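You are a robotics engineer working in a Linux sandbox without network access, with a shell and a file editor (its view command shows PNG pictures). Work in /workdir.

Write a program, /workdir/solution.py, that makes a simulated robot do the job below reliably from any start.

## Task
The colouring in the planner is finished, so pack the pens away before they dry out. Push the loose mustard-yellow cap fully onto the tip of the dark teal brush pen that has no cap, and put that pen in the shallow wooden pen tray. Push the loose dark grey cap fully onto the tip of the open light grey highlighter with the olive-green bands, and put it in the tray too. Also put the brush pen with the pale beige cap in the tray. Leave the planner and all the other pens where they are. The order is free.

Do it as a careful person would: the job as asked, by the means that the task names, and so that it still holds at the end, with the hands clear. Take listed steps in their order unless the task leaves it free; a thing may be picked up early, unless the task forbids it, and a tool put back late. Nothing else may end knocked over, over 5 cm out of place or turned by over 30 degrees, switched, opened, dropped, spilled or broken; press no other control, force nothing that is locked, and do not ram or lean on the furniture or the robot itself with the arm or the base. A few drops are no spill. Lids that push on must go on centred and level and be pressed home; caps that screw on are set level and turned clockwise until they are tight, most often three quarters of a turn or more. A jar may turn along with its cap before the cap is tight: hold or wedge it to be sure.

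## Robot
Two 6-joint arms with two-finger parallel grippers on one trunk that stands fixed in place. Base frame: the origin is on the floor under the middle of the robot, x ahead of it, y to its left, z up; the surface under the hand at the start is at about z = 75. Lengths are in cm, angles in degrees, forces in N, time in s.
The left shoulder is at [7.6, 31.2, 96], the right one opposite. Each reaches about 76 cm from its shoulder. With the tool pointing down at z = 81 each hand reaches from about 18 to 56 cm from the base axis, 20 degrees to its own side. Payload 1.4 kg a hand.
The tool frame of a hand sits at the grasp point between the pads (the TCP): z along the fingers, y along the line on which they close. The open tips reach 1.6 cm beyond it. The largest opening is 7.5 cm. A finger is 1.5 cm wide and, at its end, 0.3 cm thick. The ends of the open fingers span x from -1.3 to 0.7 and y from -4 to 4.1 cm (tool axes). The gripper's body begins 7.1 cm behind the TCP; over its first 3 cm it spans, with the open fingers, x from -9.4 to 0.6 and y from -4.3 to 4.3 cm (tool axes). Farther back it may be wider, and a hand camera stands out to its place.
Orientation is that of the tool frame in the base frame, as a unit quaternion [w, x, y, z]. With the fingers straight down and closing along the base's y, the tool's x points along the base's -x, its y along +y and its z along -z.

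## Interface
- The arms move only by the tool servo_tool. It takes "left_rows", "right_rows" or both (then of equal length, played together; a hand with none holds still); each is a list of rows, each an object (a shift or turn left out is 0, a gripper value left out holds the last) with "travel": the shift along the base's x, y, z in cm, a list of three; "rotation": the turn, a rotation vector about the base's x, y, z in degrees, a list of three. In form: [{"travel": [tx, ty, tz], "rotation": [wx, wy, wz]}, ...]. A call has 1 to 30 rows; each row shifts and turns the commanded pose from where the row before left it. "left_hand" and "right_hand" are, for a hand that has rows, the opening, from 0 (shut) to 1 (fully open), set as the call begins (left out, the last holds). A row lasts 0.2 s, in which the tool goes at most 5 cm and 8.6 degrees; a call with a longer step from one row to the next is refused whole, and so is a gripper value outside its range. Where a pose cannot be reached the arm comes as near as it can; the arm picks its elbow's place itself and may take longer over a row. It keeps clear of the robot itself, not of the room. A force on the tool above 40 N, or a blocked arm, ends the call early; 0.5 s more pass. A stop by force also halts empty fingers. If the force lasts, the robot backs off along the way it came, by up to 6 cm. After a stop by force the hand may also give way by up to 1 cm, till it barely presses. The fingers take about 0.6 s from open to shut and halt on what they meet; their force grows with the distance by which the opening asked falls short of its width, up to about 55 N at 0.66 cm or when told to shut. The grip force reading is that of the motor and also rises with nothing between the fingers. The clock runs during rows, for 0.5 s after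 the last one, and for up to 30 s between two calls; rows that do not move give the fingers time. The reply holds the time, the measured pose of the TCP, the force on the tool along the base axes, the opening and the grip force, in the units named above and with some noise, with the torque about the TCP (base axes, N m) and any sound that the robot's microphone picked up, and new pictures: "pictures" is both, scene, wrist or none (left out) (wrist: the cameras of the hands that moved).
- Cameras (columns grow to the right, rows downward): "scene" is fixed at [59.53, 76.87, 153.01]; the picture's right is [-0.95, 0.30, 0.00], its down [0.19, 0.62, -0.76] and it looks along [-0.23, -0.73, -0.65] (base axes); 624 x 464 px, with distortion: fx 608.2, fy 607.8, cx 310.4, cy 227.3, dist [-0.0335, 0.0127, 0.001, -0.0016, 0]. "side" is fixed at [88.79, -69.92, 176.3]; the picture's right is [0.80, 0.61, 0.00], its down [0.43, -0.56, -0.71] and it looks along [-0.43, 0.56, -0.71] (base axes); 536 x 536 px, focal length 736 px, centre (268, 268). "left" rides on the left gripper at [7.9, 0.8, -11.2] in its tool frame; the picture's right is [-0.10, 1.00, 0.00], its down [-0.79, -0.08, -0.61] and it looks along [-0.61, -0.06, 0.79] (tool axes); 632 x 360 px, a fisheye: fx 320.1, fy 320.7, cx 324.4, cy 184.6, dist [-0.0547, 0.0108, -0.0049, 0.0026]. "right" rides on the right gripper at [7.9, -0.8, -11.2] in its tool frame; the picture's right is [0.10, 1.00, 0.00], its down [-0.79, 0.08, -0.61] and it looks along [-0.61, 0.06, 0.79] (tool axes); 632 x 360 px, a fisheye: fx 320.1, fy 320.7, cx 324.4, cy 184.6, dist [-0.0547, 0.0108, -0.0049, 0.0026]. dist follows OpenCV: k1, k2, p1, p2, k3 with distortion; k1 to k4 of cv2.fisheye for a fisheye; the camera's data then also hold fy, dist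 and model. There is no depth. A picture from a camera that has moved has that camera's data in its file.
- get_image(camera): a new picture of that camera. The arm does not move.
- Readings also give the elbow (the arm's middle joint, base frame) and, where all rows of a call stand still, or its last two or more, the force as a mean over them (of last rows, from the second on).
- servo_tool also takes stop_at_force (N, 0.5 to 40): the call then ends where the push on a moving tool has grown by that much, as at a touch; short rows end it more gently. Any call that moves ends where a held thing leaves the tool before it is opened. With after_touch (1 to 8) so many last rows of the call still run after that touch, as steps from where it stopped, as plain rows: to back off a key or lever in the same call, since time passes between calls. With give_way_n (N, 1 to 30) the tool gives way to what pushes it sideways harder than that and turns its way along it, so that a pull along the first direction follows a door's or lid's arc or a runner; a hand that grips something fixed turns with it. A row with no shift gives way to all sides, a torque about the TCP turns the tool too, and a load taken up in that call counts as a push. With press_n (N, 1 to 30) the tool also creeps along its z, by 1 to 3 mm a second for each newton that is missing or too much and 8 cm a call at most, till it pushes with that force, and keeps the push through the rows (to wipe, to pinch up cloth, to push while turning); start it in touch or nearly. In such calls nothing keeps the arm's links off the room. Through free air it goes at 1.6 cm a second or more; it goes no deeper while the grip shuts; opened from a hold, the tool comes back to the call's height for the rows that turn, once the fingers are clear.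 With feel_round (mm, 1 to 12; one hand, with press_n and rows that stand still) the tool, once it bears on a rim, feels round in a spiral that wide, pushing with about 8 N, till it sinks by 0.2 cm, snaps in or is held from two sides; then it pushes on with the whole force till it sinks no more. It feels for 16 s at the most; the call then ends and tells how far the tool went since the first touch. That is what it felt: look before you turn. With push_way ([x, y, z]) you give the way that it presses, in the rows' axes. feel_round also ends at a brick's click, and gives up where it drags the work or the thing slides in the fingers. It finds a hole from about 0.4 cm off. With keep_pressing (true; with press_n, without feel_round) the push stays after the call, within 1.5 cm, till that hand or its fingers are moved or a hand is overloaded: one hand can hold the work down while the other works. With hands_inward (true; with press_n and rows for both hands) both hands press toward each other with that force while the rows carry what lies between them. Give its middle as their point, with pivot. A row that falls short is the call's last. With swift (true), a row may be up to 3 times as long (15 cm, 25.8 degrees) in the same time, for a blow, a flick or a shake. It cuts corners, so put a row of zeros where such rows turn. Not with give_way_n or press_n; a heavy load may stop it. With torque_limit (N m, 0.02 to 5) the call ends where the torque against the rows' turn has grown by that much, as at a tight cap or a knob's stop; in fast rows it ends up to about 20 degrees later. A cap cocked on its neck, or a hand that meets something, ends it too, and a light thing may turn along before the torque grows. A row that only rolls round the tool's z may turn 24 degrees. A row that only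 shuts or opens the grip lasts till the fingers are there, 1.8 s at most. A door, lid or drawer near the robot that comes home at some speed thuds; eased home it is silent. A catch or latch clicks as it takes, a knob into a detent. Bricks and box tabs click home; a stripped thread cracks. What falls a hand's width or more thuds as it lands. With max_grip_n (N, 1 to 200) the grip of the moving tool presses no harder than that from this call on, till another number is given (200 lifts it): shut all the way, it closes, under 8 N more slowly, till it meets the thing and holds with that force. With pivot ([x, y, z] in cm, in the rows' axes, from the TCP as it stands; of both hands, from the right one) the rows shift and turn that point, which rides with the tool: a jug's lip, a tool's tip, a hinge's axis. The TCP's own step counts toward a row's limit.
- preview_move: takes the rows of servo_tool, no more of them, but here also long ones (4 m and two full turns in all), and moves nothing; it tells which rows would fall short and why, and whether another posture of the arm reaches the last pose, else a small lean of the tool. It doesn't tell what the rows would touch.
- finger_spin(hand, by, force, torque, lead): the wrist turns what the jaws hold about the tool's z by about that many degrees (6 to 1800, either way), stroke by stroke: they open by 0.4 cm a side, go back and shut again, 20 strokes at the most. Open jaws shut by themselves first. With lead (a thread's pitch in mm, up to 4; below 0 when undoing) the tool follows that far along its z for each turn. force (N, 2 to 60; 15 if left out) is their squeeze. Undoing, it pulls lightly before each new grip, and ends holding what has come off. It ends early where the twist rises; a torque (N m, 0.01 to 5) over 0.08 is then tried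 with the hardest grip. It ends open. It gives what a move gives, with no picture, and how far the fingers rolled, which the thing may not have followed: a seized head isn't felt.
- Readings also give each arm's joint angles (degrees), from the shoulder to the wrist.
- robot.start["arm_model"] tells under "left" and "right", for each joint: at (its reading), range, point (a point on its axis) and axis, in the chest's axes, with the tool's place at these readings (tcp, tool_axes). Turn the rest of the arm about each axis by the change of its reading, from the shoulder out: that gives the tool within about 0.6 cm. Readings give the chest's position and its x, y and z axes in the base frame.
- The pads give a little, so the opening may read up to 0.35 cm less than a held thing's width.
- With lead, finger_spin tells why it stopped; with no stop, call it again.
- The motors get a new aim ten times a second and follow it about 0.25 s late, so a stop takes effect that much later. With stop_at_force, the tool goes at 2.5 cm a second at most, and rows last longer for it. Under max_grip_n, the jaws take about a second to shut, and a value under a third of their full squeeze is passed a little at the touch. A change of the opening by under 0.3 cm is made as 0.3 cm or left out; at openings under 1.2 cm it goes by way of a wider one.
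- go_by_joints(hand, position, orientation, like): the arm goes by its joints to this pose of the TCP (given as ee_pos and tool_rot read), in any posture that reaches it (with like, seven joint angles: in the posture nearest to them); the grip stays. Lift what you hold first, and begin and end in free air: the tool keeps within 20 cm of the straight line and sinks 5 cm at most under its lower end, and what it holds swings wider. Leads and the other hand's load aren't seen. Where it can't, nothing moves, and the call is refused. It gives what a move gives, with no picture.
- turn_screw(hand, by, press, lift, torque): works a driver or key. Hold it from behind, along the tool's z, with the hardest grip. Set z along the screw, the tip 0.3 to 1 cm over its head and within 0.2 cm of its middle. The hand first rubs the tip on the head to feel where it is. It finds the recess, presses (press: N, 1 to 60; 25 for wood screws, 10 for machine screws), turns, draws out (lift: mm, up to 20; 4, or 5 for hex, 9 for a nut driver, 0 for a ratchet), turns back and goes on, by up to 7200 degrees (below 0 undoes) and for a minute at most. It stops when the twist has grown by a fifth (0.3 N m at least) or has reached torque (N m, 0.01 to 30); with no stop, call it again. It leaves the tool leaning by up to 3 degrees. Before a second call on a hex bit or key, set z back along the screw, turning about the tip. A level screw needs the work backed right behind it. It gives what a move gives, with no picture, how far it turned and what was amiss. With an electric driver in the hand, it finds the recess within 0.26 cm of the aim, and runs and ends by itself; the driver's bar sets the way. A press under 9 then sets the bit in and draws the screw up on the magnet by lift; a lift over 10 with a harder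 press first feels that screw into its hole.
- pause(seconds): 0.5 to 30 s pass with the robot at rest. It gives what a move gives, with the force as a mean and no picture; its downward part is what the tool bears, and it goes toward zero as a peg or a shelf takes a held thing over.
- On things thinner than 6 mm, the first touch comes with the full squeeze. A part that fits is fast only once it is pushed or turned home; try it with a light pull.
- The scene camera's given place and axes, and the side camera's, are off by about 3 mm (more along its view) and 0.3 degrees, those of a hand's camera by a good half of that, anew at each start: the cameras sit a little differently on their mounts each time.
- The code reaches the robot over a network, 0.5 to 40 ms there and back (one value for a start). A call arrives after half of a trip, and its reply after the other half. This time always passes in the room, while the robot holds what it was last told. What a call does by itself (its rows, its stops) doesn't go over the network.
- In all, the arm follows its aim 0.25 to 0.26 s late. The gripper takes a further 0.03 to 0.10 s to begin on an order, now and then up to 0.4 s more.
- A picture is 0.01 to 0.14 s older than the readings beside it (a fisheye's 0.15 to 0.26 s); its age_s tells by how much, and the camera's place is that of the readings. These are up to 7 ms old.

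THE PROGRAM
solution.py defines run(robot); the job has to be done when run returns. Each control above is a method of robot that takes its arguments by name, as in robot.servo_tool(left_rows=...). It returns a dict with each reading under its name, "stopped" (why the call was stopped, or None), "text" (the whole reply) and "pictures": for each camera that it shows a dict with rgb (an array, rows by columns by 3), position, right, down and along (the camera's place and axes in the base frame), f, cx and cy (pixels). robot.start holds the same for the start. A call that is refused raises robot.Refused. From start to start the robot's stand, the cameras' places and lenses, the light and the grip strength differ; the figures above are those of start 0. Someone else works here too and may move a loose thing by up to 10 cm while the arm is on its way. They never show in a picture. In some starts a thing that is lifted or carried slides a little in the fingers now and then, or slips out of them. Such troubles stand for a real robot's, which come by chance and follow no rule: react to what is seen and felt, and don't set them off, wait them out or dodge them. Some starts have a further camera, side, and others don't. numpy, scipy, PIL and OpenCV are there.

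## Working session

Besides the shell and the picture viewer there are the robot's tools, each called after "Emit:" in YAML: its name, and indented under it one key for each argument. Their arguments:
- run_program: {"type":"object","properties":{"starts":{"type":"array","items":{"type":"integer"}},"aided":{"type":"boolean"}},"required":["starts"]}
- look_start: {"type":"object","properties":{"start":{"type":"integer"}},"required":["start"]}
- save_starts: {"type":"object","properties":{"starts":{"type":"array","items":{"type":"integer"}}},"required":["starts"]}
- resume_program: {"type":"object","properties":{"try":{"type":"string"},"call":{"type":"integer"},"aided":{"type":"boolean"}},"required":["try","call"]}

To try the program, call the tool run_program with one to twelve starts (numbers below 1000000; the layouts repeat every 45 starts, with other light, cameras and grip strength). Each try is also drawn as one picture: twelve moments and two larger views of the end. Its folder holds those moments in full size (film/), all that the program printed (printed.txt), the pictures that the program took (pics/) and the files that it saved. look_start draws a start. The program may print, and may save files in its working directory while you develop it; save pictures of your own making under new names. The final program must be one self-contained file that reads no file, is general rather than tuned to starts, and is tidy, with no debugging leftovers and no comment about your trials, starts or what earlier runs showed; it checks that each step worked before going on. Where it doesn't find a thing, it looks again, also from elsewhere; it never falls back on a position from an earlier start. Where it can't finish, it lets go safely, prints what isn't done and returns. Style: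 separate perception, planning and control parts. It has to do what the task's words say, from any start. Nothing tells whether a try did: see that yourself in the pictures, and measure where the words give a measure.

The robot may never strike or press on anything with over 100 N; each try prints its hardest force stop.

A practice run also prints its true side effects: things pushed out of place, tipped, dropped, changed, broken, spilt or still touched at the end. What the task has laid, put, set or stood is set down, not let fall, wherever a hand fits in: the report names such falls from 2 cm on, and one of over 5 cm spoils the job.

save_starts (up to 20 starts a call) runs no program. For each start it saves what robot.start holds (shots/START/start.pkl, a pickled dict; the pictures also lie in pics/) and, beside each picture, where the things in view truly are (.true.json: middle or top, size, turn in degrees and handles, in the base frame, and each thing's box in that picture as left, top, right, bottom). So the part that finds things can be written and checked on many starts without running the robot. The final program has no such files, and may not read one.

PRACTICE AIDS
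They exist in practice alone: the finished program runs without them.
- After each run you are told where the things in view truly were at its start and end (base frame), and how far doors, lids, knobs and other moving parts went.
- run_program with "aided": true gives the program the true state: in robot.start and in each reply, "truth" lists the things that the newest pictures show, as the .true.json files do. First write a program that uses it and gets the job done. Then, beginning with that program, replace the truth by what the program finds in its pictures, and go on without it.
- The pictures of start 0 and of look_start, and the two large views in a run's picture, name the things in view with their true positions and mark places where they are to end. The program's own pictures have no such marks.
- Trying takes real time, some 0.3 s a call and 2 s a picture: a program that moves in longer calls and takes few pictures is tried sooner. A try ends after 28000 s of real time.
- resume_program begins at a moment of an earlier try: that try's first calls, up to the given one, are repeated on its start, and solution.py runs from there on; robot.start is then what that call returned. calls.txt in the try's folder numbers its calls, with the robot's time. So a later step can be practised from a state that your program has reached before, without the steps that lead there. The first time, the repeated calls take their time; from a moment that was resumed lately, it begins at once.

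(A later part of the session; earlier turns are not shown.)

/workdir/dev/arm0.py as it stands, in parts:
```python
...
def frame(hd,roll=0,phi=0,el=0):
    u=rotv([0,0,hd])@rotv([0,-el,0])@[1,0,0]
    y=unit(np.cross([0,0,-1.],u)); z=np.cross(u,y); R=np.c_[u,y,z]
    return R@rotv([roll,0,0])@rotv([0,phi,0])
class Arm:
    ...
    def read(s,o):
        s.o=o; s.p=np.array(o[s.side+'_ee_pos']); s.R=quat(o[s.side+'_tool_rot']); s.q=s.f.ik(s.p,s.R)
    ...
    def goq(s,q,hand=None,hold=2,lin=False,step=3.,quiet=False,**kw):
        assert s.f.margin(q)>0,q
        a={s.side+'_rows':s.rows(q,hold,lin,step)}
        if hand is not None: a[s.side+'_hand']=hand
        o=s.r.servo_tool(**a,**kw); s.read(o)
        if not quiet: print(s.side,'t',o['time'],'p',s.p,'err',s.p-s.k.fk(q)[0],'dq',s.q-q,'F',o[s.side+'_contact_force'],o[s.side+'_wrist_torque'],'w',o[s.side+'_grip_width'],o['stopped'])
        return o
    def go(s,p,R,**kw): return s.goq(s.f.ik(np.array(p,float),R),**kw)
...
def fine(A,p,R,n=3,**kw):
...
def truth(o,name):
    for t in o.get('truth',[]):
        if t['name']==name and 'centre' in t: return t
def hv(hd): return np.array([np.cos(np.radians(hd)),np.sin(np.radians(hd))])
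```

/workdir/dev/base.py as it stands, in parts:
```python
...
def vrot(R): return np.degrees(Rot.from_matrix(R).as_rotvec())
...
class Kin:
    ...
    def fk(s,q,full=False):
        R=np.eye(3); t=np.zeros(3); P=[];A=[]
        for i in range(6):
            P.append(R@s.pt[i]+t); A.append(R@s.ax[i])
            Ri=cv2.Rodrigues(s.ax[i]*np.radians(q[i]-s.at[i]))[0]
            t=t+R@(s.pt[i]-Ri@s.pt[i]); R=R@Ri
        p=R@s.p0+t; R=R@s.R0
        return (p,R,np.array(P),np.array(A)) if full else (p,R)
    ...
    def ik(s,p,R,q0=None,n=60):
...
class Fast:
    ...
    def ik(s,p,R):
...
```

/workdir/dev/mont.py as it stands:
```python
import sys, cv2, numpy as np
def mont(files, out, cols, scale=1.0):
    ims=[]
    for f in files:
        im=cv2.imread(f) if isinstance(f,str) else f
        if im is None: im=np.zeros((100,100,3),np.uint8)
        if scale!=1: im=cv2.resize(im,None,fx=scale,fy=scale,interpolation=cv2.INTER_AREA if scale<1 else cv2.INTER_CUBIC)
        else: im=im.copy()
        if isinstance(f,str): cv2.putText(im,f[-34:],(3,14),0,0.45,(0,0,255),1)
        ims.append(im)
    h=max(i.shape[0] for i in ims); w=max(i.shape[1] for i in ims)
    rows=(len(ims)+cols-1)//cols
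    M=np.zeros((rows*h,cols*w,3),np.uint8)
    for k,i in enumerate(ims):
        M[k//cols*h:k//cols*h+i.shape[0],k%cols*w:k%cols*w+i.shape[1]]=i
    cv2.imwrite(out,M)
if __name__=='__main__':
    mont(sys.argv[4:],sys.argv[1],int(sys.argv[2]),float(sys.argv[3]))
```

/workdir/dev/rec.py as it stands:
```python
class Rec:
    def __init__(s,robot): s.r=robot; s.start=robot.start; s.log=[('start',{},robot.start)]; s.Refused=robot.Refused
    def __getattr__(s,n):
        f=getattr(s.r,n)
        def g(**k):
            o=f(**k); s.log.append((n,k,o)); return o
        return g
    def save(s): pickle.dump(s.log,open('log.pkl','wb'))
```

```bash
cd /workdir; cut -c1-220 runs/005_start3/printed.txt | head -50; python3 - <<'E'
import pickle
log=pickle.load(open('runs/005_start3/log.pkl','rb'))
for n,k,o in log[-6:-2]:
    print([l for l in o['text'].split('\n') if not l.startswith(('left_','right_','chest','time'))])
E
ls runs/005_start3/pics/*.png | tr '\n' ' '
```

```text
right t 2.6 p [ 29.98 -35.09  91.98] err [-0.04 -0.08 -0.02] dq [ 0.13  0.46 -0.35  0.38  0.55  0.14] F [4.0, 1.0, 0.8] [-0.05, 0.01, -0.03] w 7.5 None
   fine left [-0.24  0.05  0.  ] [-0.05 -0.22  0.43  0.02 -0.01 -0.17]
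   fine left [-0.08 -0.01  0.  ] [ 0.02 -0.04  0.09  0.06 -0.01  0.02]
left t 10.0 p [36.93 27.95 76.64] err [ 0.33 -0.05  0.84] dq [ 0.07 -1.2  -0.6   1.22  0.03  0.07] F [-1.1, 0.4, 5.3] [-0.12, -0.07, 0.04] w 3.0 None
left t 12.5 p [36.91 27.92 76.66] err [ 0.31 -0.08  0.22] dq [ 0.05 -0.28 -0.31  0.01 -0.08  0.16] F [0.2, 0.4, 0.7] [-0.03, 0.02, -0.02] w 1.18 None
left t 14.0 p [36.24 27.92 83.5 ] err [-0.36 -0.08 -0.5 ] dq [ 0.14  0.66  0.5  -0.24 -0.05  0.14] F [0.2, -0.6, -2.0] [-0.04, 0.01, -0.04] w 1.18 None
       {'name': 'ochre pen cap', 'centre': [36.8, 28.1, 82.4], 'size': [1.4, 1.2, 4.8], 'yaw': -90.0, 'tilt': 89, 'foot_top_z': [81.8, 83.0]}
       {'name': 'ochre brush pen', 'centre': [49.0, 21.0, 75.5], 'size': [1.0, 1.0, 17.9], 'yaw': -90.0, 'tilt': 90, 'foot_top_z': [75.0, 76.0]}
   fine left [-0.03  0.    0.19] [-0.02 -0.21 -0.05  0.24 -0.11  0.14]
   fine left [-0.02 -0.1   0.13] [ 0.15 -0.16 -0.01 -0.03  0.16 -0.01]
left t 22.4 p [33.23 -7.42 77.58] err [ 0.23 -0.42  1.18] dq [ 0.13 -1.11 -0.76  0.75  0.24 -0.03] F [0.5, -3.1, 3.8] [-0.13, 0.04, 0.0] w 1.18 None
left t 24.0 p [33.19 -7.4  77.36] err [ 0.19 -0.4   0.96] dq [ 0.12 -1.07 -0.33  0.26  0.12 -0.04] F [-0.4, 0.2, 1.8] [0.09, 0.08, -0.03] w 2.58 None
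left t 25.5 p [32.92 -6.85 83.39] err [-0.08  0.15 -0.61] dq [ 0.04  0.47  0.6  -0.47  0.11 -0.28] F [-0.2, -0.5, -0.1] [-0.04, -0.07, 0.01] w 2.58 None
       {'name': 'ochre pen cap', 'centre': [33.2, -8.7, 76.1], 'size': [1.4, 1.2, 4.8], 'yaw': -180.0, 'tilt': 91, 'foot_top_z': [75.5, 76.7]}
       {'name': 'ochre brush pen', 'centre': [49.0, 21.0, 75.5], 'size': [1.0, 1.0, 17.9], 'yaw': -90.0, 'tilt': 90, 'foot_top_z': [75.0, 76.0]}
   fine left [-0.07  0.04 -0.09] [ 0.04 -0.14  0.48 -0.42  0.14 -0.19]
   fine left [-0.17 -0.11 -0.05] [ 0.18 -0.03  0.23  0.03 -0.05  0.06]
left t 33.8 p [45.35 20.84 76.67] err [ 0.35 -0.16  0.87] dq [ 0.08 -0.91 -0.65  0.84 -0.08  0.08] F [-0.9, -0.9, 3.2] [-0.08, -0.07, 0.02] w 2.27 None
left t 36.2 p [45.32 20.81 76.69] err [ 0.32 -0.19  0.22] dq [ 0.07 -0.12 -0.45 -0.06 -0.22  0.07] F [1.8, -0.6, 1.1] [0.0, -0.04, 0.02] w 0.9 None
left t 37.8 p [44.72 20.94 83.34] err [-0.28 -0.06 -0.66] dq [ 0.08  0.79  0.36 -0.25 -0.19  0.08] F [1.2, -0.7, -2.4] [-0.02, 0.01, -0.01] w 0.9 None
       None
       {'name': 'ochre brush pen', 'centre': [48.3, 20.8, 82.0], 'size': [1.0, 1.0, 17.9], 'yaw': -90.0, 'tilt': 92, 'foot_top_z': [81.2, 82.8]}
   fine left [-0.13 -0.05 -0.11] [ 0.12  0.23  0.05  0.04 -0.05  0.04]
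   fine left [ 0.07 -0.06  0.13] [ 0.19 -0.31  0.02  0.06  0.12 -0.14]
left t 46.1 p [32.34 29.98 76.44] err [ 0.34 -0.02  0.54] dq [ 0.12 -0.82 -0.66  1.12  0.31 -0.05] F [0.2, 0.5, 3.9] [-0.12, 0.02, -0.02] w 0.9 None
left t 47.7 p [32.27 29.99 76.31] err [ 0.27 -0.01  0.41] dq [-0.02 -0.77 -0.31  0.6   0.08 -0.18] F [-0.4, 0.0, 2.7] [0.05, 0.06, 0.03] w 2.6 None
left t 49.2 p [31.62 30.1  83.65] err [-0.38  0.1  -0.35] dq [ 0.    0.34  0.62 -0.2   0.12 -0.16] F [0.3, -0.3, -2.4] [0.04, -0.01, -0.03] w 2.6 None
       None
       {'name': 'ochre brush pen', 'centre': [32.6, 26.6, 75.5], 'size': [1.0, 1.0, 17.9], 'yaw': 180.0, 'tilt': 90, 'foot_top_z': [75.0, 76.0]}
   fine left [-0.2  -0.01 -0.08] [0.09 0.1  0.11 0.2  0.05 0.09]
   fine left [ 0.11 -0.05  0.14] [ 0.05 -0.22 -0.14  0.11 -0.06 -0.11]
left t 60.1 p [32.82 23.56 76.65] err [ 0.22 -0.04  0.85] dq [-0.03 -1.7  -0.4   1.6  -0.13 -0.03] F [-1.1, 0.1, 9.7] [0.1, 0.06, -0.01] w 3.0 None
left t 62.5 p [32.67 23.56 76.65] err [ 0.07 -0.04  0.2 ] dq [ 0.03 -0.33 -0.2   0.44 -0.07 -0.05] F [1.6, -0.2, 0.2] [0.04, 0.05, 0.02] w 0.9 None
left t 64.1 p [32.21 23.62 83.55] err [-0.39  0.02 -0.45] dq [-0.01  0.41  0.76 -0.52 -0.05 -0.17] F [-0.6, 0.3, -2.3] [-0.03, -0.02, 0.01] w 0.9 None
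       None
       {'name': 'ochre brush pen', 'centre': [32.3, 26.7, 82.4], 'size': [1.0, 1.0, 17.9], 'yaw': -180.0, 'tilt': 90, 'foot_top_z': [81.8, 83.0]}
left t 68.7 p [33.85 22.17 83.03] err [-0.15  0.17  0.03] dq [-0.19 -0.49  0.63 -0.27  0.18  0.34] F [-2.4, 0.4, 0.4] [0.03, -0.04, 0.01] w 0.9 None
       None
       {'name': 'ochre brush pen', 'centre': [36.4, 20.5, 81.8], 'size': [1.0, 1.0, 17.9], 'yaw': 56.0, 'tilt': 89, 'foot_top_z': [81.2, 82.5]}
   fine right [-0.03 -0.13 -0.06] [-0.12  0.07  0.07  0.09 -0.    0.05]
   fine right [0.1  0.1  0.01] [-0.    0.15 -0.31  0.04  0.   -0.  ]
right t 76.7 p [33.19 -6.41 77.34] err [0.17 0.18 1.05] dq [-0.   -1.37 -0.54  1.34  0.01 -0.  ] F [-1.2, -0.4, 5.5] [0.02, -0.02, -0.03] w 3.02 None
right t 79.2 p [33.24 -6.42 77.38] err [0.22 0.17 0.25] dq [-0.06 -0.35 -0.15 -0.19  0.01 -0.06] F [0.4, 0.9, 0.3] [-0.05, 0.04, 0.01] w 1.12 None
right t 80.8 p [32.85 -6.83 83.4 ] err [-0.17 -0.24 -0.59] dq [-0.03  0.63  0.61 -0.55  0.11 -0.11] F [-0.6, -0.4, -1.5] [0.05, -0.03, 0.02] w 1.12 None
       {'name': 'ochre pen cap', 'centre': [32.5, -9.3, 82.1], 'size': [1.4, 1.2, 4.8], 'yaw': -180.0, 'tilt': 91, 'foot_top_z': [81.4, 82.8]}
       {'name': 'ochre brush pen', 'centre': [36.4, 20.5, 81.9], 'size': [1.0, 1.0, 17.9], 'yaw': 55.0, 'tilt': 89, 'foot_top_z': [81.2, 82.5]}
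   fine left [ 0.04 -0.03 -0.09] [-0.02  0.17 -0.02 -0.16 -0.05  0.14]
   fine left [ 0.03 -0.07  0.01] [ 0.15 -0.03 -0.   -0.09  0.07 -0.05]
   fine left [-0.06  0.03  0.08] [-0.03 -0.03 -0.11  0.36 -0.06 -0.09]
right t 87.6 p [25.94  4.91 89.64] err [-0.07 -0.1  -0.36] dq [-0.14  0.53 -0.37  0.75 -0.44  0.54] F [0.3, 3.9, -1.4] [-0.01, 0.04, -0.03] w 1.12 None
["right joints allow a turn about the tool's z of: [190.0, -50.0]"]
["right hand out of reach, approached as far as the arm can: row 7 (row 7: the arm would meet the robot's body; short by 1.7 cm and 3.0 degrees)", "right joints allow a turn about the tool's z of: [80.0, 0.0]"]
["right hand out of reach, approached as far as the arm can: row 1 (row 1: the arm would meet the robot's body; short by 1.6 cm and 0.0 degrees)", "right joints allow a turn about the tool's z of: [80.0, 0.0]"]
["right hand out of reach, approached as far as the arm can: row 1 (row 1: the arm would meet the robot's body; short by 2.1 cm and 2.0 degrees)", "right joints allow a turn about the tool's z of: [80.0, 0.0]"]
runs/005_start3/pics/000_left.png runs/005_start3/pics/000_right.png runs/005_start3/pics/000_scene.png runs/005_start3/pics/000_side.png runs/005_start3/pics/009_left.png runs/005_start3/pics/010_left.png runs/005_start3/pics/018_left.png runs/005_start3/pics/018_scene.png runs/005_start3/pics/025_left.png runs/005_start3/pics/027_left.png runs/005_start3/pics/035_left.png runs/005_start3/pics/035_scene.png runs/005_start3/pics/043_left.png runs/005_start3/pics/044_left.png runs/005_start3/pics/045_left.png runs/005_start3/pics/045_scene.png runs/005_start3/pics/052_right.png runs/005_start3/pics/054_right.png runs/005_start3/pics/065_left.png runs/005_start3/pics/065_right.png runs/005_start3/pics/065_scene.png 
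```

```bash
cd /workdir; P=runs/005_start3/pics; python3 dev/mont.py out/m1.png 3 1 $P/009_left.png $P/025_left.png $P/044_left.png $P/065_left.png $P/065_right.png $P/065_scene.png
```

```text
(no output)
```

View /workdir/out/m1.png

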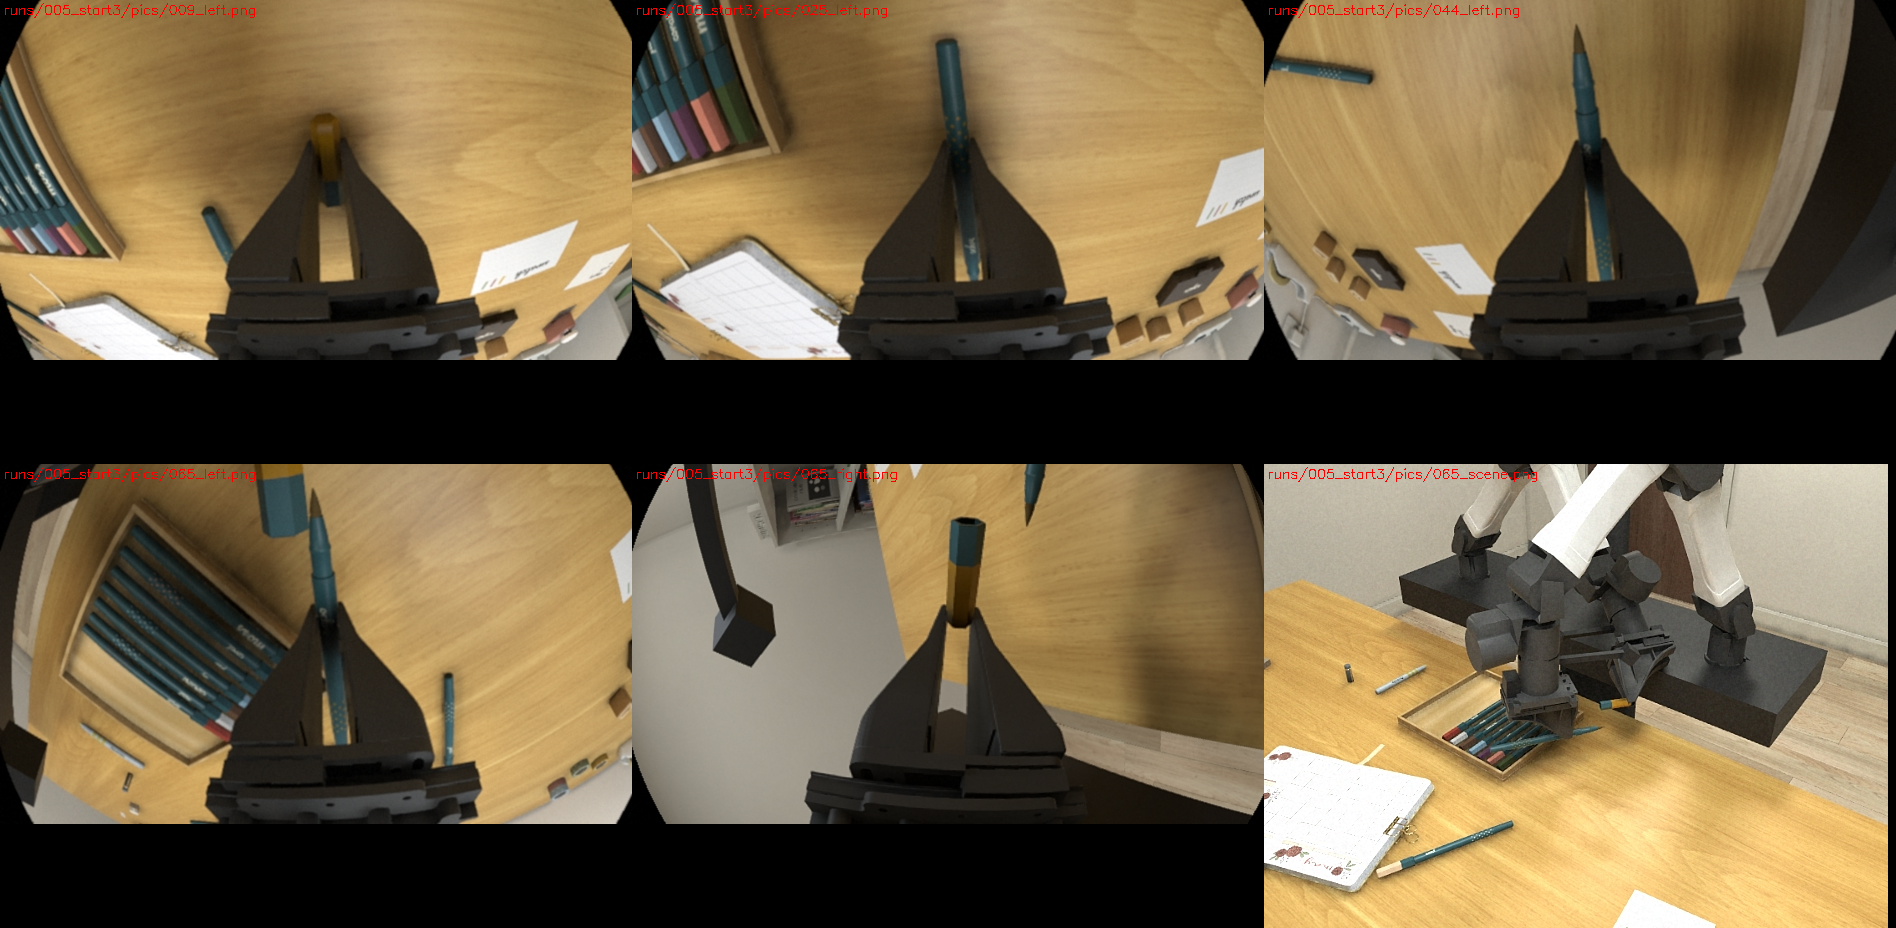

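```bash
cd /workdir; cut -c1-150 runs/005_start3/calls.txt | sed -n 38,52p
cat > dev/exp4.py <<'E'
def msg(o): return [l for l in o['text'].split('\n') if not l.startswith(('left_','right_','chest','time','left joints','right joints'))]
def prev(robot,pairs):
    a={};keep=[A.qc.copy() for A,_ in pairs]
    for A,qs in pairs:
        rows=[];p,R=A.k.fk(A.qc)
        for q in qs:
            pn,Rn=A.k.fk(q); rows.append({'travel':list(pn-p),'rotation':list(vrot(Rn@R.T))}); p,R=pn,Rn
        a[A.side+'_rows']=rows
    return robot.preview_move(**a)
KP=np.array([80,80,80,10,10,10.])
def load(A,q,F,at):
    p,R,P,Ax=A.k.fk(q,True); return q+np.degrees(np.einsum('ij,j->i',np.cross(Ax,(at-P)/100),F)/KP)
def run(robot):
    robot=Rec(robot)
    try:
        L=Arm(robot,'left'); R=Arm(robot,'right')
        R.go([26,5,92],frame(310,40))
        for M,hd,rl,rr in[([36,22,84.],145,-20,50),([36,22,84.],145,0,50),([40,18,85.],140,-30,55)]:
            M=np.array(M);u=np.r_[hv(hd),0]
            L.go(M-u*6,frame(hd,-rl*-1)); R.go(M+u*6,frame(hd+180,rr)); print(msg(L.o),msg(R.o), L.q,R.q)
            print(L.R[:,2],R.R[:,2])
            o=prev(robot,[(R,[R.f.ik(M+u*(6-d),frame(hd+180,rr)) for d in np.arange(1,20.)])]); print('translate',msg(o))
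            qL=L.f.ik(M-u*5.5,frame(hd,rl)); qR=R.f.ik(M,frame(hd+180,rr))
            Fs=np.arange(0,30.)
            o=prev(robot,[(L,[load(L,qL,u*f,M) for f in Fs]),(R,[load(R,qR,-u*f,M) for f in Fs])]); print('load',msg(o))
            print(load(L,qL,u*15,M)-qL,load(R,qR,-u*15,M)-qR)
        print(o)
    finally: robot.save()
E
cat dev/base.py dev/rec.py dev/arm0.py dev/exp4.py > solution.py
```

```text
38 75.2 s servo_tool
39 76.7 s servo_tool
40 77.5 s servo_tool
41 79.2 s servo_tool
42 80.8 s servo_tool
43 82.3 s servo_tool
44 83.7 s servo_tool
45 85.0 s servo_tool
46 87.6 s servo_tool
47 89.5 s servo_tool
48 90.3 s servo_tool
49 91.0 s servo_tool
50 91.8 s servo_tool
51 92.5 s servo_tool
```

Emit:
resume_program:
  try: "runs/005_start3"
  call: 45
  aided: true

```text
start 3: the program ran to its end; ended at 98 s after 13 calls; force stops 0; side effects: pen ochre is still touched; pen ochre/cap is still touched; picture: runs/006_start3/film.png
truly, at the start (base frame, cm): ochre brush pen middle [49.0, 21.0, 75.5], turned -90.0 degrees; pen tray top [33.0, 0.0, 75.5], turned -90.0 degrees; olive highlighter middle [33.8, -23.0, 75.5], turned -90.0 degrees; sand brush pen middle [57.4, 16.0, 75.5], turned -114.0 degrees; brick brush pen middle [32.5, -1.7, 76.0], turned -90.0 degrees; mist brush pen middle [32.7, 0.3, 76.0], turned -90.0 degrees; pen tray middle [33.0, 0.0, 75.8], turned -90.0 degrees; brick pen cap middle [40.0, -1.7, 76.1], turned -90.0 degrees; cocoa brush pen middle [32.6, 2.4, 76.0], turned -90.0 degrees; mist pen cap middle [40.2, 0.3, 76.1], turned -90.0 degrees; sky brush pen middle [32.5, 4.4, 76.0], turned -90.0 degrees; cocoa pen cap middle [40.1, 2.4, 76.1], turned -90.0 degrees; plum brush pen middle [32.7, 6.5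, 76.0], turned -90.0 degrees; sky pen cap middle [40.0, 4.4, 76.1], turned -90.0 degrees; olive highlighter cap middle [40.0, -30.9, 76.8], turned -90.0 degrees; coral brush pen middle [32.6, 8.5, 76.0], turned -90.0 degrees
truly, at the end (base frame, cm): ochre brush pen middle [47.1, 12.4, 84.6], turned 51.0 degrees; pen tray top [33.0, 0.0, 75.5], turned -90.0 degrees; olive highlighter middle [33.8, -23.0, 75.5], turned -90.0 degrees; sand brush pen middle [57.4, 16.0, 75.5], turned -114.0 degrees; ochre pen cap middle [37.2, 20.8, 83.3], turned -129.0 degrees; moss pen cap middle [40.0, 10.6, 76.1], turned -90.0 degrees; coral pen cap middle [40.1, 8.5, 76.1], turned -90.0 degrees; plum pen cap middle [40.2, 6.5, 76.1], turned -90.0 degrees; sky pen cap middle [40.0, 4.4, 76.1], turned -90.0 degrees; moss brush pen middle [32.5, 10.6, 76.0], turned -90.0 degrees; cocoa pen cap middle [40.1, 2.4, 76.1], turned -90.0 degrees; coral brush pen middle [32.6, 8.5, 76.0], turned -90.0 degrees; mist pen cap middle [40.2, 0.3, 76.1], turned -90.0 degrees; plum brush pen middle [32.7, 6.5, 76.0], turned -90.0 degrees; brick pen cap middle [40.0, -1.7, 76.1], turned -90.0 degrees; sky brush pen middle [32.4, 4.4, 76.0], turned -90.0 degrees
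truly, parts that move: binder clip lever turns from 0 (shut) to 67 (open) degrees: 32.9 at the start, 32.9 to 32.9 on the way, 32.9 at the end
.9 cm and 0.0 degrees; no clear posture reaches the last pose from here; it does with the tool turned by [23.0, -19.0, 0.0] degrees about the base axes)']
load ['every row is in reach']
[-1.36  1.17  3.26 18.63  1.63 -0.01] [-6.3   0.24  0.64  2.38 14.19 -0.  ]
{'stopped': None, 'text': 'every row is in reach', 'every row is in reach': '', 'truth': [{'name': 'ochre brush pen', 'centre': [47.1, 12.4, 84.6], 'size': [1.0, 1.0, 17.9], 'yaw': 51.0, 'tilt': 91, 'foot_top_z': [83.8, 85.4]}, {'name': 'pen tray', 'top': [33.0, 0.0, 75.5], 'size': [24.0, 19.8], 'yaw': -90.0}, {'name': 'olive highlighter', 'centre': [33.8, -23.0, 75.5], 'size': [1.1, 1.1, 12.4], 'yaw': -90.0, 'tilt': 90, 'foot_top_z': [75.0, 76.1]}, {'name': 'sand brush pen', 'centre': [57.4, 16.0, 75.5], 'size': [1.0, 1.0, 17.9], 'yaw': -114.0, 'tilt': 90, 'foot_top_z': [75.0, 76.1]}, {'name': 'ochre pen cap', 'centre': [37.2, 20.8, 83.3], 'size': [1.4, 1.2, 4.8], 'yaw': -129.0, 'tilt': 91, 'foot_top_z': [82.4, 84.2]}, {'name': 'moss pen cap', 'centre': [40.0, 10.6, 76.1], 'size': [1.4, 1.2, 4.8], 'yaw': -90.0, 'tilt': 90, 'foot_top_z': [75.5, 76.7]}, {'name': 'coral pen cap', 'centre': [40.1, 8.5, 76.1], 'size': [1.4, 1.2, 4.8], 'yaw': -90.0, 'tilt': 90, 'foot_top_z': [75.5, 76.7]}, {'name': 'plum pen cap', 'centre': [40.2, 6.5, 76.1], 'size': [1.4, 1.2, 4.8], 'yaw': -90.0, 'tilt': 90, 'foot_top_z': [75.5, 76.7]}, {'name': 'sky pen cap', 'centre': [40.0, 4.4, 76.1], 'size': [1.4, 1.2, 4.8], 'yaw': -90.0, 'tilt': 90, 'foot_top_z': [75.5, 76.7]}, {'name': 'moss brush pen', 'centre': [32.5, 10.6, 76.0], 'size': [1.0, 1.0, 17.9], 'yaw': -90.0, 'tilt': 90, 'foot_top_z': [75.5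, 76.6]}, {'name': 'cocoa pen cap', 'centre': [40.1, 2.4, 76.1], 'size': [1.4, 1.2, 4.8], 'yaw': -90.0, 'tilt': 90, 'foot_top_z': [75.5, 76.7]}, {'name': 'coral brush pen', 'centre': [32.6, 8.5, 76.0], 'size': [1.0, 1.0, 17.9], 'yaw': -90.0, 'tilt': 90, 'foot_top_z': [75.5, 76.6]}, {'name': 'mist pen cap', 'centre': [40.2, 0.3, 76.1], 'size': [1.4, 1.2, 4.8], 'yaw': -90.0, 'tilt': 90, 'foot_top_z': [75.5, 76.7]}, {'name': 'plum brush pen', 'centre': [32.7, 6.5, 76.0], 'size': [1.0, 1.0, 17.9], 'yaw': -90.0, 'tilt': 90, 'foot_top_z': [75.5, 76.6]}, {'name': 'brick pen cap', 'centre': [40.0, -1.7, 76.1], 'size': [1.4, 1.2, 4.8], 'yaw': -90.0, 'tilt': 90, 'foot_top_z': [75.5, 76.7]}, {'name': 'sky brush pen', 'centre': [32.4, 4.4, 76.0], 'size': [1.0, 1.0, 17.9], 'yaw': -90.0, 'tilt': 90, 'foot_top_z': [75.5, 76.6]}], 'pictures': {}}
```

```bash
cd /workdir; grep -v "^{" runs/006_start3/printed.txt | cut -c1-700
```

```text
right t 87.8 p [26.22  5.11 92.15] err [0.21 0.09 0.15] dq [-0.56  0.05 -0.67  0.49 -0.83  0.03] F [0.5, 3.5, 0.7] [-0.02, 0.09, 0.03] w 1.12 None
left t 89.5 p [40.78 18.58 84.03] err [-0.14  0.02  0.03] dq [-0.05 -0.7   0.93 -0.69 -0.36 -0.33] F [-3.4, 3.0, 0.6] [-0.02, 0.02, -0.02] w 0.9 None
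right t 92.1 p [31.09 25.38 84.81] err [-0.   -0.07  0.81] dq [-0.06 -1.07 -0.19  1.33 -0.15  0.32] F [-1.6, -5.7, 1.5] [-0.06, -0.01, -0.05] w 1.12 None
[] [] [ 27.79  33.33  96.13  47.49 109.47  -7.95] [ 73.32  49.81  83.88  -2.15 103.83 -77.61]
[ 0.2   0.27 -0.94] [ 0.44  0.63 -0.64]
translate ['right hand would fall short: row 15, 16, 17, 18, 19 (row 15: the arm would meet the other arm; short by 0.4 cm and 0.0 degrees; no clear posture reaches the last pose from here; it does with the tool turned by [25.0, -17.0, 0.0] degrees about the base axes)']
load ['every row is in reach']
[-1.15  1.28  3.64 19.62  1.92 -0.01] [-6.43  0.26  0.64  2.67 14.16 -0.  ]
left t 93.7 p [40.87 18.46 84.14] err [-0.05 -0.1   0.14] dq [ 0.26 -0.44  0.34 -0.24  0.24  0.2 ] F [-2.8, 0.6, -0.8] [0.03, -0.01, 0.01] w 0.9 None
right t 94.9 p [31.11 25.39 84.83] err [ 0.02 -0.06  0.83] dq [-0.08 -1.09 -0.09  1.1  -0.15  0.32] F [-1.8, -5.7, 1.6] [-0.05, 0.0, -0.04] w 1.12 None
[] [] [ 20.17  35.61  89.69  54.37  90.24 -14.88] [ 73.31  49.79  83.98  -2.38 103.84 -77.61]
[ 0.01  0.   -1.  ] [ 0.44  0.63 -0.64]
translate ['every row is in reach']
load ['left hand would fall short: row 28, 29, 30 (row 28: joint 4 at its end (1 is at the shoulder); short by 0.7 cm and 2.0 degrees; no clear posture reaches the last pose from here; it does with the tool turned by [0.0, -13.0, -7.0] degrees about the base axes)']
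[-1.15  1.24  3.48 19.92  3.76 -0.01] [-6.43  0.26  0.64  2.67 14.16 -0.  ]
left t 96.9 p [44.56 14.19 85.15] err [-0.04  0.04  0.15] dq [-0.09 -0.8   0.9  -0.72 -0.29 -0.41] F [-3.0, 3.3, -0.2] [-0.02, 0.02, -0.05] w 0.9 None
right t 98.3 p [35.28 21.88 84.61] err [-0.13  0.01 -0.39] dq [-0.07  0.27 -0.23  0.6  -0.73  0.37] F [1.7, 4.8, -1.8] [-0.03, 0.1, 0.04] w 1.12 None
[] [] [ 34.28  42.66  80.54  52.93 119.55  -6.91] [ 68.59  47.31  93.14 -13.35 104.47 -78.66]
[ 0.33  0.37 -0.87] [ 0.51  0.63 -0.58]
translate ['right hand would fall short: row 15, 16, 17, 18, 19 (row 15: the arm would meet the other arm; short by 0.9 cm and 0.0 degrees; no clear posture reaches the last pose from here; it does with the tool turned by [23.0, -19.0, 0.0] degrees about the base axes)']
load ['every row is in reach']
[-1.36  1.17  3.26 18.63  1.63 -0.01] [-6.3   0.24  0.64  2.38 14.19 -0.  ]
```

```bash
cd /workdir; python3 - <<'E'
s=open('dev/exp4.py').read()
s=s[:s.index('def run')]+'''
def ends(o):
    a=truth(o,'ochre brush pen'); b=truth(o,'ochre pen cap')
    da=np.r_[hv(a['yaw']+90)*np.sin(np.radians(a['tilt'])),np.cos(np.radians(a['tilt']))]
    db=np.r_[hv(b['yaw']+270)*np.sin(np.radians(b['tilt'])),np.cos(np.radians(b['tilt']))]
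    return np.array(a['centre'])+da*8.95,np.array(b['centre'])-db*2.4,da,db
def both(robot,L,R,qL,qR,hold=3,**kw):
    a=L.rows(qL,0); b=R.rows(qR,0); n=max(len(a),len(b))+hold
    o=robot.servo_tool(left_rows=a+[{}]*(n-len(a)),right_rows=b+[{}]*(n-len(b)),**kw); L.read(o); R.read(o); return o
def run(robot):
    robot=Rec(robot)
    try:
        L=Arm(robot,'left'); R=Arm(robot,'right')
        R.go([26,5,92],frame(310,40))
        M=np.array([36,22,83.]);hd=145;u=np.r_[hv(hd),0]; RL=frame(hd,15); RR=frame(hd+180,50)
        pL=M-u*6; pR=M+u*5.5
        L.go(pL,RL); fine(L,pL,RL); R.go(pR+u*2,RR)
        for i in range(3):
            fine(R,pR,RR); o=both(robot,L,R,L.qc,R.qc,0,pictures='both')
            tip,mouth,da,db=ends(o); print(tip,mouth,da,db); pR=R.p+(tip+da*0.3-mouth)
        for d in(0,1,2,3,3.6,4):
            fine(R,pR-da*d,RR,2); o=both(robot,L,R,L.qc,R.qc,0,pictures='both')
            tip,mouth,_,db=ends(o); print('d',d,'depth',(tip-mouth)@da,tip-mouth,_,db,L.p-pL,msg(o))
        qL=L.q.copy(); qR=R.q.copy(); pL=L.p; pR=R.p; at=tip
        for f in (2,4,6,8,10,12,15,18,22,26,0):
            o=both(robot,L,R,load(L,qL,da*f,at),load(R,qR,-da*f,at),pictures='both')
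            tip,mouth,_,db=ends(o); print('f',f,'depth',round((tip-mouth)@_,2),_,db,L.p-pL,R.p-pR,'\\n    ',L.q-qL,R.q-qR,o['left_contact_force'],o['right_contact_force'],o['stopped'],msg(o))
    finally: robot.save()
'''
open('dev/exp5.py','w').write(s)
E
cat dev/base.py dev/rec.py dev/arm0.py dev/exp5.py > solution.py
```

```text
(no output)
```

Emit:
resume_program:
  try: "runs/005_start3"
  call: 45
  aided: true

```text
start 3: the program ran to its end; ended at 148 s after 47 calls; force stops 0; side effects: pen ochre is still touched; pen ochre/cap is still touched; picture: runs/007_start3/film.png
truly, at the start (base frame, cm): ochre brush pen middle [49.0, 21.0, 75.5], turned -90.0 degrees; pen tray top [33.0, 0.0, 75.5], turned -90.0 degrees; olive highlighter middle [33.8, -23.0, 75.5], turned -90.0 degrees; sand brush pen middle [57.4, 16.0, 75.5], turned -114.0 degrees; brick brush pen middle [32.5, -1.7, 76.0], turned -90.0 degrees; mist brush pen middle [32.7, 0.3, 76.0], turned -90.0 degrees; pen tray middle [33.0, 0.0, 75.8], turned -90.0 degrees; brick pen cap middle [40.0, -1.7, 76.1], turned -90.0 degrees; cocoa brush pen middle [32.6, 2.4, 76.0], turned -90.0 degrees; mist pen cap middle [40.2, 0.3, 76.1], turned -90.0 degrees; sky brush pen middle [32.5, 4.4, 76.0], turned -90.0 degrees; cocoa pen cap middle [40.1, 2.4, 76.1], turned -90.0 degrees; plum brush pen middle [32.7, 6.5, 76.0], turned -90.0 degrees; sky pen cap middle [40.0, 4.4, 76.1], turned -90.0 degrees; olive highlighter cap middle [40.0, -30.9, 76.8], turned -90.0 degrees; coral brush pen middle [32.6, 8.5, 76.0], turned -90.0 degrees
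truly, at the end (base frame, cm): ochre brush pen middle [53.5, 12.0, 80.3], turned 52.0 degrees; pen tray top [33.0, 0.0, 75.5], turned -90.0 degrees; olive highlighter middle [33.8, -23.0, 75.5], turned -90.0 degrees; sand brush pen middle [57.4, 16.0, 75.5], turned -114.0 degrees; ochre pen cap middle [29.6, 31.1, 81.3], turned -121.0 degrees; binder clip lever middle [60.1, 8.1, 76.5], turned to 32.9 degrees (shut 0.0, open 67.0); wire binder clip middle [59.8, 9.2, 75.2], turned 107.0 degrees; moss pen cap middle [40.0, 10.6, 76.1], turned -90.0 degrees; coral pen cap middle [40.1, 8.5, 76.1], turned -90.0 degrees; plum pen cap middle [40.2, 6.5, 76.1], turned -90.0 degrees; sand pen cap middle [64.3, 13.0, 75.6], turned -114.0 degrees; sky pen cap middle [40.0, 4.4, 76.1], turned -90.0 degrees; cocoa pen cap middle [40.1, 2.4, 76.1], turned -90.0 degrees; planner cover middle [62.6, 1.8, 75.7], turned to 177.9 degrees (shut 0.0, open 180.0); left calendar page middle [62.7, 1.6, 76.2], its own corners [[50.9, 4.6, 76.4], [55.3, -8.4, 75.9], [74.7, -1.6, 75.9], [69.9, 11.4, 76.4]], 100% lying open; mist pen cap middle [40.2, 0.3, 76.1], turned -90.0 degrees
truly, parts that move: binder clip lever turns from 0 (shut) to 67 (open) degrees: 32.9 at the start, 32.9 to 32.9 on the way, 32.9 at the end; planner cover turns from 0 (shut) to 180 (open) degrees: 177.9 at the start, 177.9 to 177.9 on the way, 177.9 at the end
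 depth 3.69 [-0.81  0.59  0.02] [-0.81  0.59  0.  ] [-0.17  0.22 -0.04] [ 0.29 -0.25 -0.07] 
     [-0.05 -0.03  0.23  0.23  0.49  0.07] [-0.32  0.   -0.    0.29  0.1  -0.1 ] [4.0, -1.7, -0.4] [-3.3, 2.5, -1.7] None []
f 6 depth 3.69 [-0.81  0.59  0.02] [-0.81  0.59  0.  ] [-0.22  0.3  -0.04] [ 0.37 -0.32 -0.08] 
     [-0.14 -0.06  0.31  0.32  0.51 -0.03] [-0.39  0.01 -0.05  0.43  0.21 -0.09] [4.6, -3.6, 0.2] [-4.5, 3.4, -1.3] None []
f 8 depth 3.75 [-0.81  0.59  0.02] [-0.81  0.59  0.  ] [-0.32  0.37 -0.12] [ 0.36 -0.38 -0.18] 
     [-0.16 -0.13  0.65  0.15  0.62  0.05] [-0.41  0.05  0.03  0.45  0.19 -0.12] [4.8, -3.9, 0.1] [-4.5, 4.1, -1.4] None []
f 10 depth 3.75 [-0.81  0.59  0.02] [-0.82  0.57  0.  ] [-0.34  0.42 -0.1 ] [ 0.44 -0.45 -0.18] 
     [-0.12 -0.02  0.44  0.46  0.86  0.07] [-0.47  0.04  0.08  0.45  0.33 -0.36] [4.4, -4.8, -0.3] [-6.1, 7.1, -1.1] None []
f 12 depth 3.74 [-0.81  0.59  0.02] [-0.82  0.57  0.  ] [-0.4   0.45 -0.09] [ 0.54 -0.5  -0.19] 
     [-0.13 -0.05  0.5   0.55  0.88 -0.05] [-0.59  0.05  0.06  0.47  0.28 -0.34] [10.4, -7.0, -0.8] [-7.3, 9.2, -0.7] None []
f 15 depth 3.83 [-0.81  0.59  0.02] [-0.82  0.57  0.  ] [-0.51  0.51 -0.05] [ 0.66 -0.65 -0.24] 
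     [-0.16 -0.12  0.58  0.78  0.9  -0.11] [-0.72  0.04  0.13  0.62  0.4  -0.54] [11.5, -8.3, -0.2] [-10.3, 9.8, -1.5] None ['heard: snap']
f 18 depth 3.61 [-0.81  0.59  0.  ] [-0.8   0.6   0.03] [ 0.49 -0.05 -0.28] [ 0.66 -0.41 -0.29] 
     [-0.09 -0.06  0.44 -1.76  0.05  0.  ] [-1.1   0.08  0.04  0.31 -1.35 -0.28] [1.6, -1.6, -0.9] [-0.8, -1.4, 1.2] stopped in row 4 (left hand): the arm was blocked; the commanded pose is now the measured one ['heard: pop', 'stops so far: 1', 'stopped in row 4 (left hand): the arm was blocked; the commanded pose is now the measured one']
f 22 depth 3.69 [-0.81  0.59  0.03] [-0.81  0.59  0.02] [0.16 0.2  0.95] [ 0.51 -0.46  0.85] 
     [-0.09  0.44 -2.85  3.46  0.54 -0.29] [-0.51 -1.34  0.82  0.12  0.42 -0.79] [1.2, -2.7, -1.1] [-0.9, 7.2, 0.8] None ['stops so far: 1']
f 26 depth 3.62 [-0.81  0.59  0.05] [-0.82  0.57  0.  ] [0.15 0.1  1.98] [ 0.62 -0.75  1.78] 
     [ 0.07  1.5  -6.65  7.99  0.44 -0.75] [-0.48 -2.79  2.   -0.46  1.28 -1.26] [1.6, -4.8, -1.4] [-2.8, 8.0, 1.3] None ['stops so far: 1']
f 0 depth -16.92 [-0.73  0.57 -0.39] [-0.83  0.5   0.24] [10.01 -4.6  -2.81] [-7.59  9.14  0.38] 
     [  0.73   0.37   6.88 -36.63  -4.11   2.89] [  4.61   6.49 -10.57  -2.5  -18.19   0.25] [-0.8, 1.4, 1.3] [-0.9, -5.4, 1.9] None ['stops so far: 1']
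```

```bash
cd /workdir; grep -v "^{" runs/007_start3/printed.txt | grep -v "fine" | cut -c1-260 | head -22; python3 - <<'E'
import pickle,sys,cv2,numpy as np
sys.path.insert(0,'dev'); from mont import mont
log=pickle.load(open('runs/007_start3/log.pkl','rb'))
P=[o['pictures'] for n,k,o in log[1:] if o['pictures']]
ims=[]
for c in('left','right'):
  for i in (2,3,4,5,6,8,13,15,16):
    ims.append(cv2.resize(P[i][c]['rgb'][:190,270:375,::-1],None,fx=2,fy=2,interpolation=cv2.INTER_CUBIC))
mont(ims,'out/m1.png',9)
E
```

```text
right t 87.8 p [26.16  5.15 92.18] err [0.15 0.13 0.18] dq [-0.51  0.06 -0.85  0.79 -0.97 -0.01] F [0.3, 3.5, 0.8] [-0.02, 0.09, 0.03] w 1.12 None
left t 89.3 p [40.83 18.46 83.07] err [-0.09 -0.1   0.07] dq [ 0.31 -0.6   0.73 -0.61  0.36  0.3 ] F [-5.1, 1.0, 0.7] [0.06, -0.02, 0.04] w 0.9 None
right t 95.9 p [30.18 26.29 84.11] err [ 0.32 -0.02  1.11] dq [-0.32 -1.26  0.01  0.59 -0.1   0.04] F [-0.9, -5.3, 0.6] [-0.01, -0.02, -0.02] w 1.12 None
[35.86 21.96 81.56] [35.57 22.62 81.54] [-0.81  0.59  0.02] [-0.82  0.57 -0.02]
[35.86 21.96 81.56] [35.57 22.22 81.74] [-0.81  0.59  0.02] [-0.82  0.57 -0.02]
[35.96 21.96 81.56] [35.67 22.12 81.6 ] [-0.81  0.59  0.02] [-0.82  0.57  0.  ]
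d 0 depth -0.29254896543283243 [ 0.09 -0.36 -0.14] [-0.81  0.59  0.02] [-0.82  0.57  0.  ] [-0.01  0.05 -0.17] []
d 1 depth 0.7698090243676527 [-0.68  0.37  0.06] [-0.81  0.59  0.02] [-0.81  0.59  0.  ] [-0.    0.05 -0.17] []
d 2 depth 1.3484539152810318 [-1.21  0.64 -0.04] [-0.81  0.59  0.02] [-0.82  0.57  0.  ] [ 0.1   0.02 -0.21] []
d 3 depth 2.546614898533603 [-2.11  1.44 -0.04] [-0.81  0.59  0.02] [-0.82  0.57  0.  ] [ 0.13  0.03 -0.21] []
d 3.6 depth 3.408799124023227 [-2.78  1.97  0.06] [-0.81  0.59  0.02] [-0.81  0.59  0.  ] [ 0.15  0.04 -0.22] []
d 4 depth 3.548458074715198 [-2.88  2.07  0.06] [-0.81  0.59  0.02] [-0.81  0.59  0.  ] [ 0.14  0.05 -0.2 ] []
f 2 depth 3.75 [-0.81  0.59  0.02] [-0.81  0.59  0.  ] [-0.16  0.14 -0.03] [ 0.2  -0.18 -0.06] 
     [-0.04 -0.07  0.26  0.13  0.26  0.08] [-0.21  0.01  0.05  0.11  0.12 -0.13] [3.5, -1.4, 0.8] [-1.0, 0.6, -0.9] None []
f 4 depth 3.69 [-0.81  0.59  0.02] [-0.81  0.59  0.  ] [-0.17  0.22 -0.04] [ 0.29 -0.25 -0.07] 
     [-0.05 -0.03  0.23  0.23  0.49  0.07] [-0.32  0.   -0.    0.29  0.1  -0.1 ] [4.0, -1.7, -0.4] [-3.3, 2.5, -1.7] None []
f 6 depth 3.69 [-0.81  0.59  0.02] [-0.81  0.59  0.  ] [-0.22  0.3  -0.04] [ 0.37 -0.32 -0.08] 
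     [-0.14 -0.06  0.31  0.32  0.51 -0.03] [-0.39  0.01 -0.05  0.43  0.21 -0.09] [4.6, -3.6, 0.2] [-4.5, 3.4, -1.3] None []
f 8 depth 3.75 [-0.81  0.59  0.02] [-0.81  0.59  0.  ] [-0.32  0.37 -0.12] [ 0.36 -0.38 -0.18] 
     [-0.16 -0.13  0.65  0.15  0.62  0.05] [-0.41  0.05  0.03  0.45  0.19 -0.12] [4.8, -3.9, 0.1] [-4.5, 4.1, -1.4] None []
f 10 depth 3.75 [-0.81  0.59  0.02] [-0.82  0.57  0.  ] [-0.34  0.42 -0.1 ] [ 0.44 -0.45 -0.18] 
     [-0.12 -0.02  0.44  0.46  0.86  0.07] [-0.47  0.04  0.08  0.45  0.33 -0.36] [4.4, -4.8, -0.3] [-6.1, 7.1, -1.1] None []
```

View /workdir/out/m1.png

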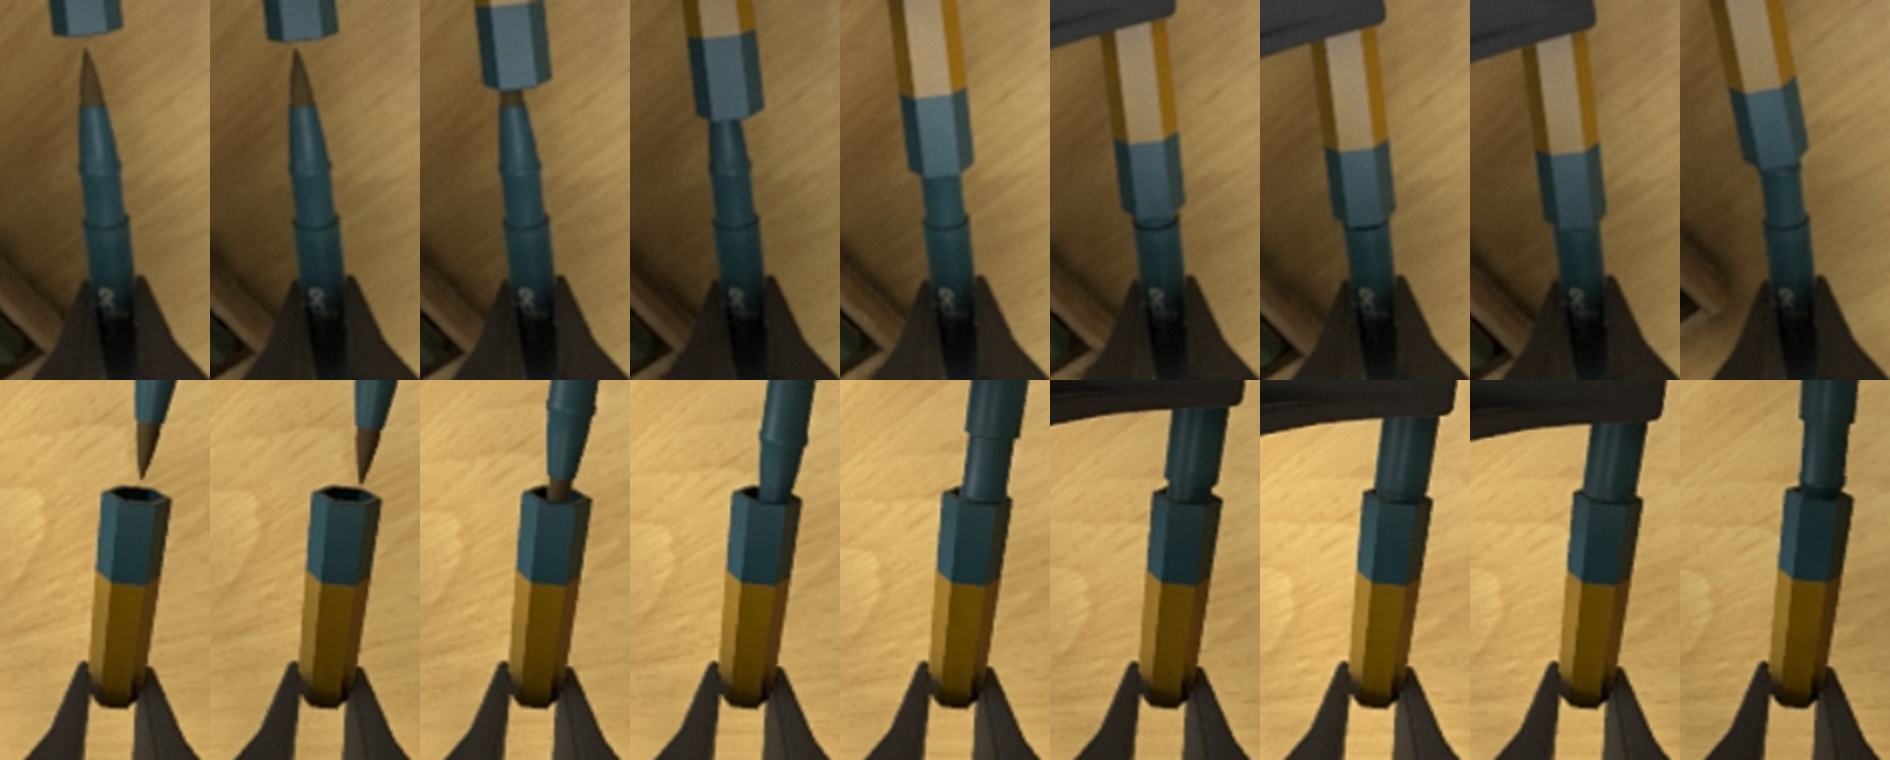

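```bash
cd /workdir; python3 - <<'E'
s=open('dev/exp5.py').read()
s=s[:s.index('def run')]+'''
def run(robot):
    robot=Rec(robot)
    try:
        L=Arm(robot,'left'); R=Arm(robot,'right')
        for p,hd,ro,ph in[([40,42],180,0,-42),([40,42],180,55,0),([46,40],180,0,-30),([32,42],110,0,-42)]:
            Rr=frame(hd,ro,ph)
            L.go([*p,84],Rr,hand=0,quiet=True); L.go([*p,75.3 if ro or ph else 76],Rr,lin=True); q=L.q.copy(); at=L.p+L.R[:,2]*1.5; p0=L.p
            for f in range(8,40,2):
                qq=load(L,q,np.array([0,0,-f]),at)
                o=L.goq(qq,quiet=True); pc,Rc=L.k.fk(qq)
                print(f,'dq',qq-L.q,'dist %.1f ang %.1f'%(np.linalg.norm(pc-L.p),np.linalg.norm(vrot(Rc@L.R.T))),L.p-p0,o['left_contact_force'],msg(o))
                if o['stopped']: L.qc=L.q.copy(); break
            L.goq(q,quiet=True); L.go([*p,84],Rr,quiet=True,lin=True)
    finally: robot.save()
'''
open('dev/exp6.py','w').write(s)
E
cat dev/base.py dev/rec.py dev/arm0.py dev/exp6.py > solution.py
```

```text
(no output)
```

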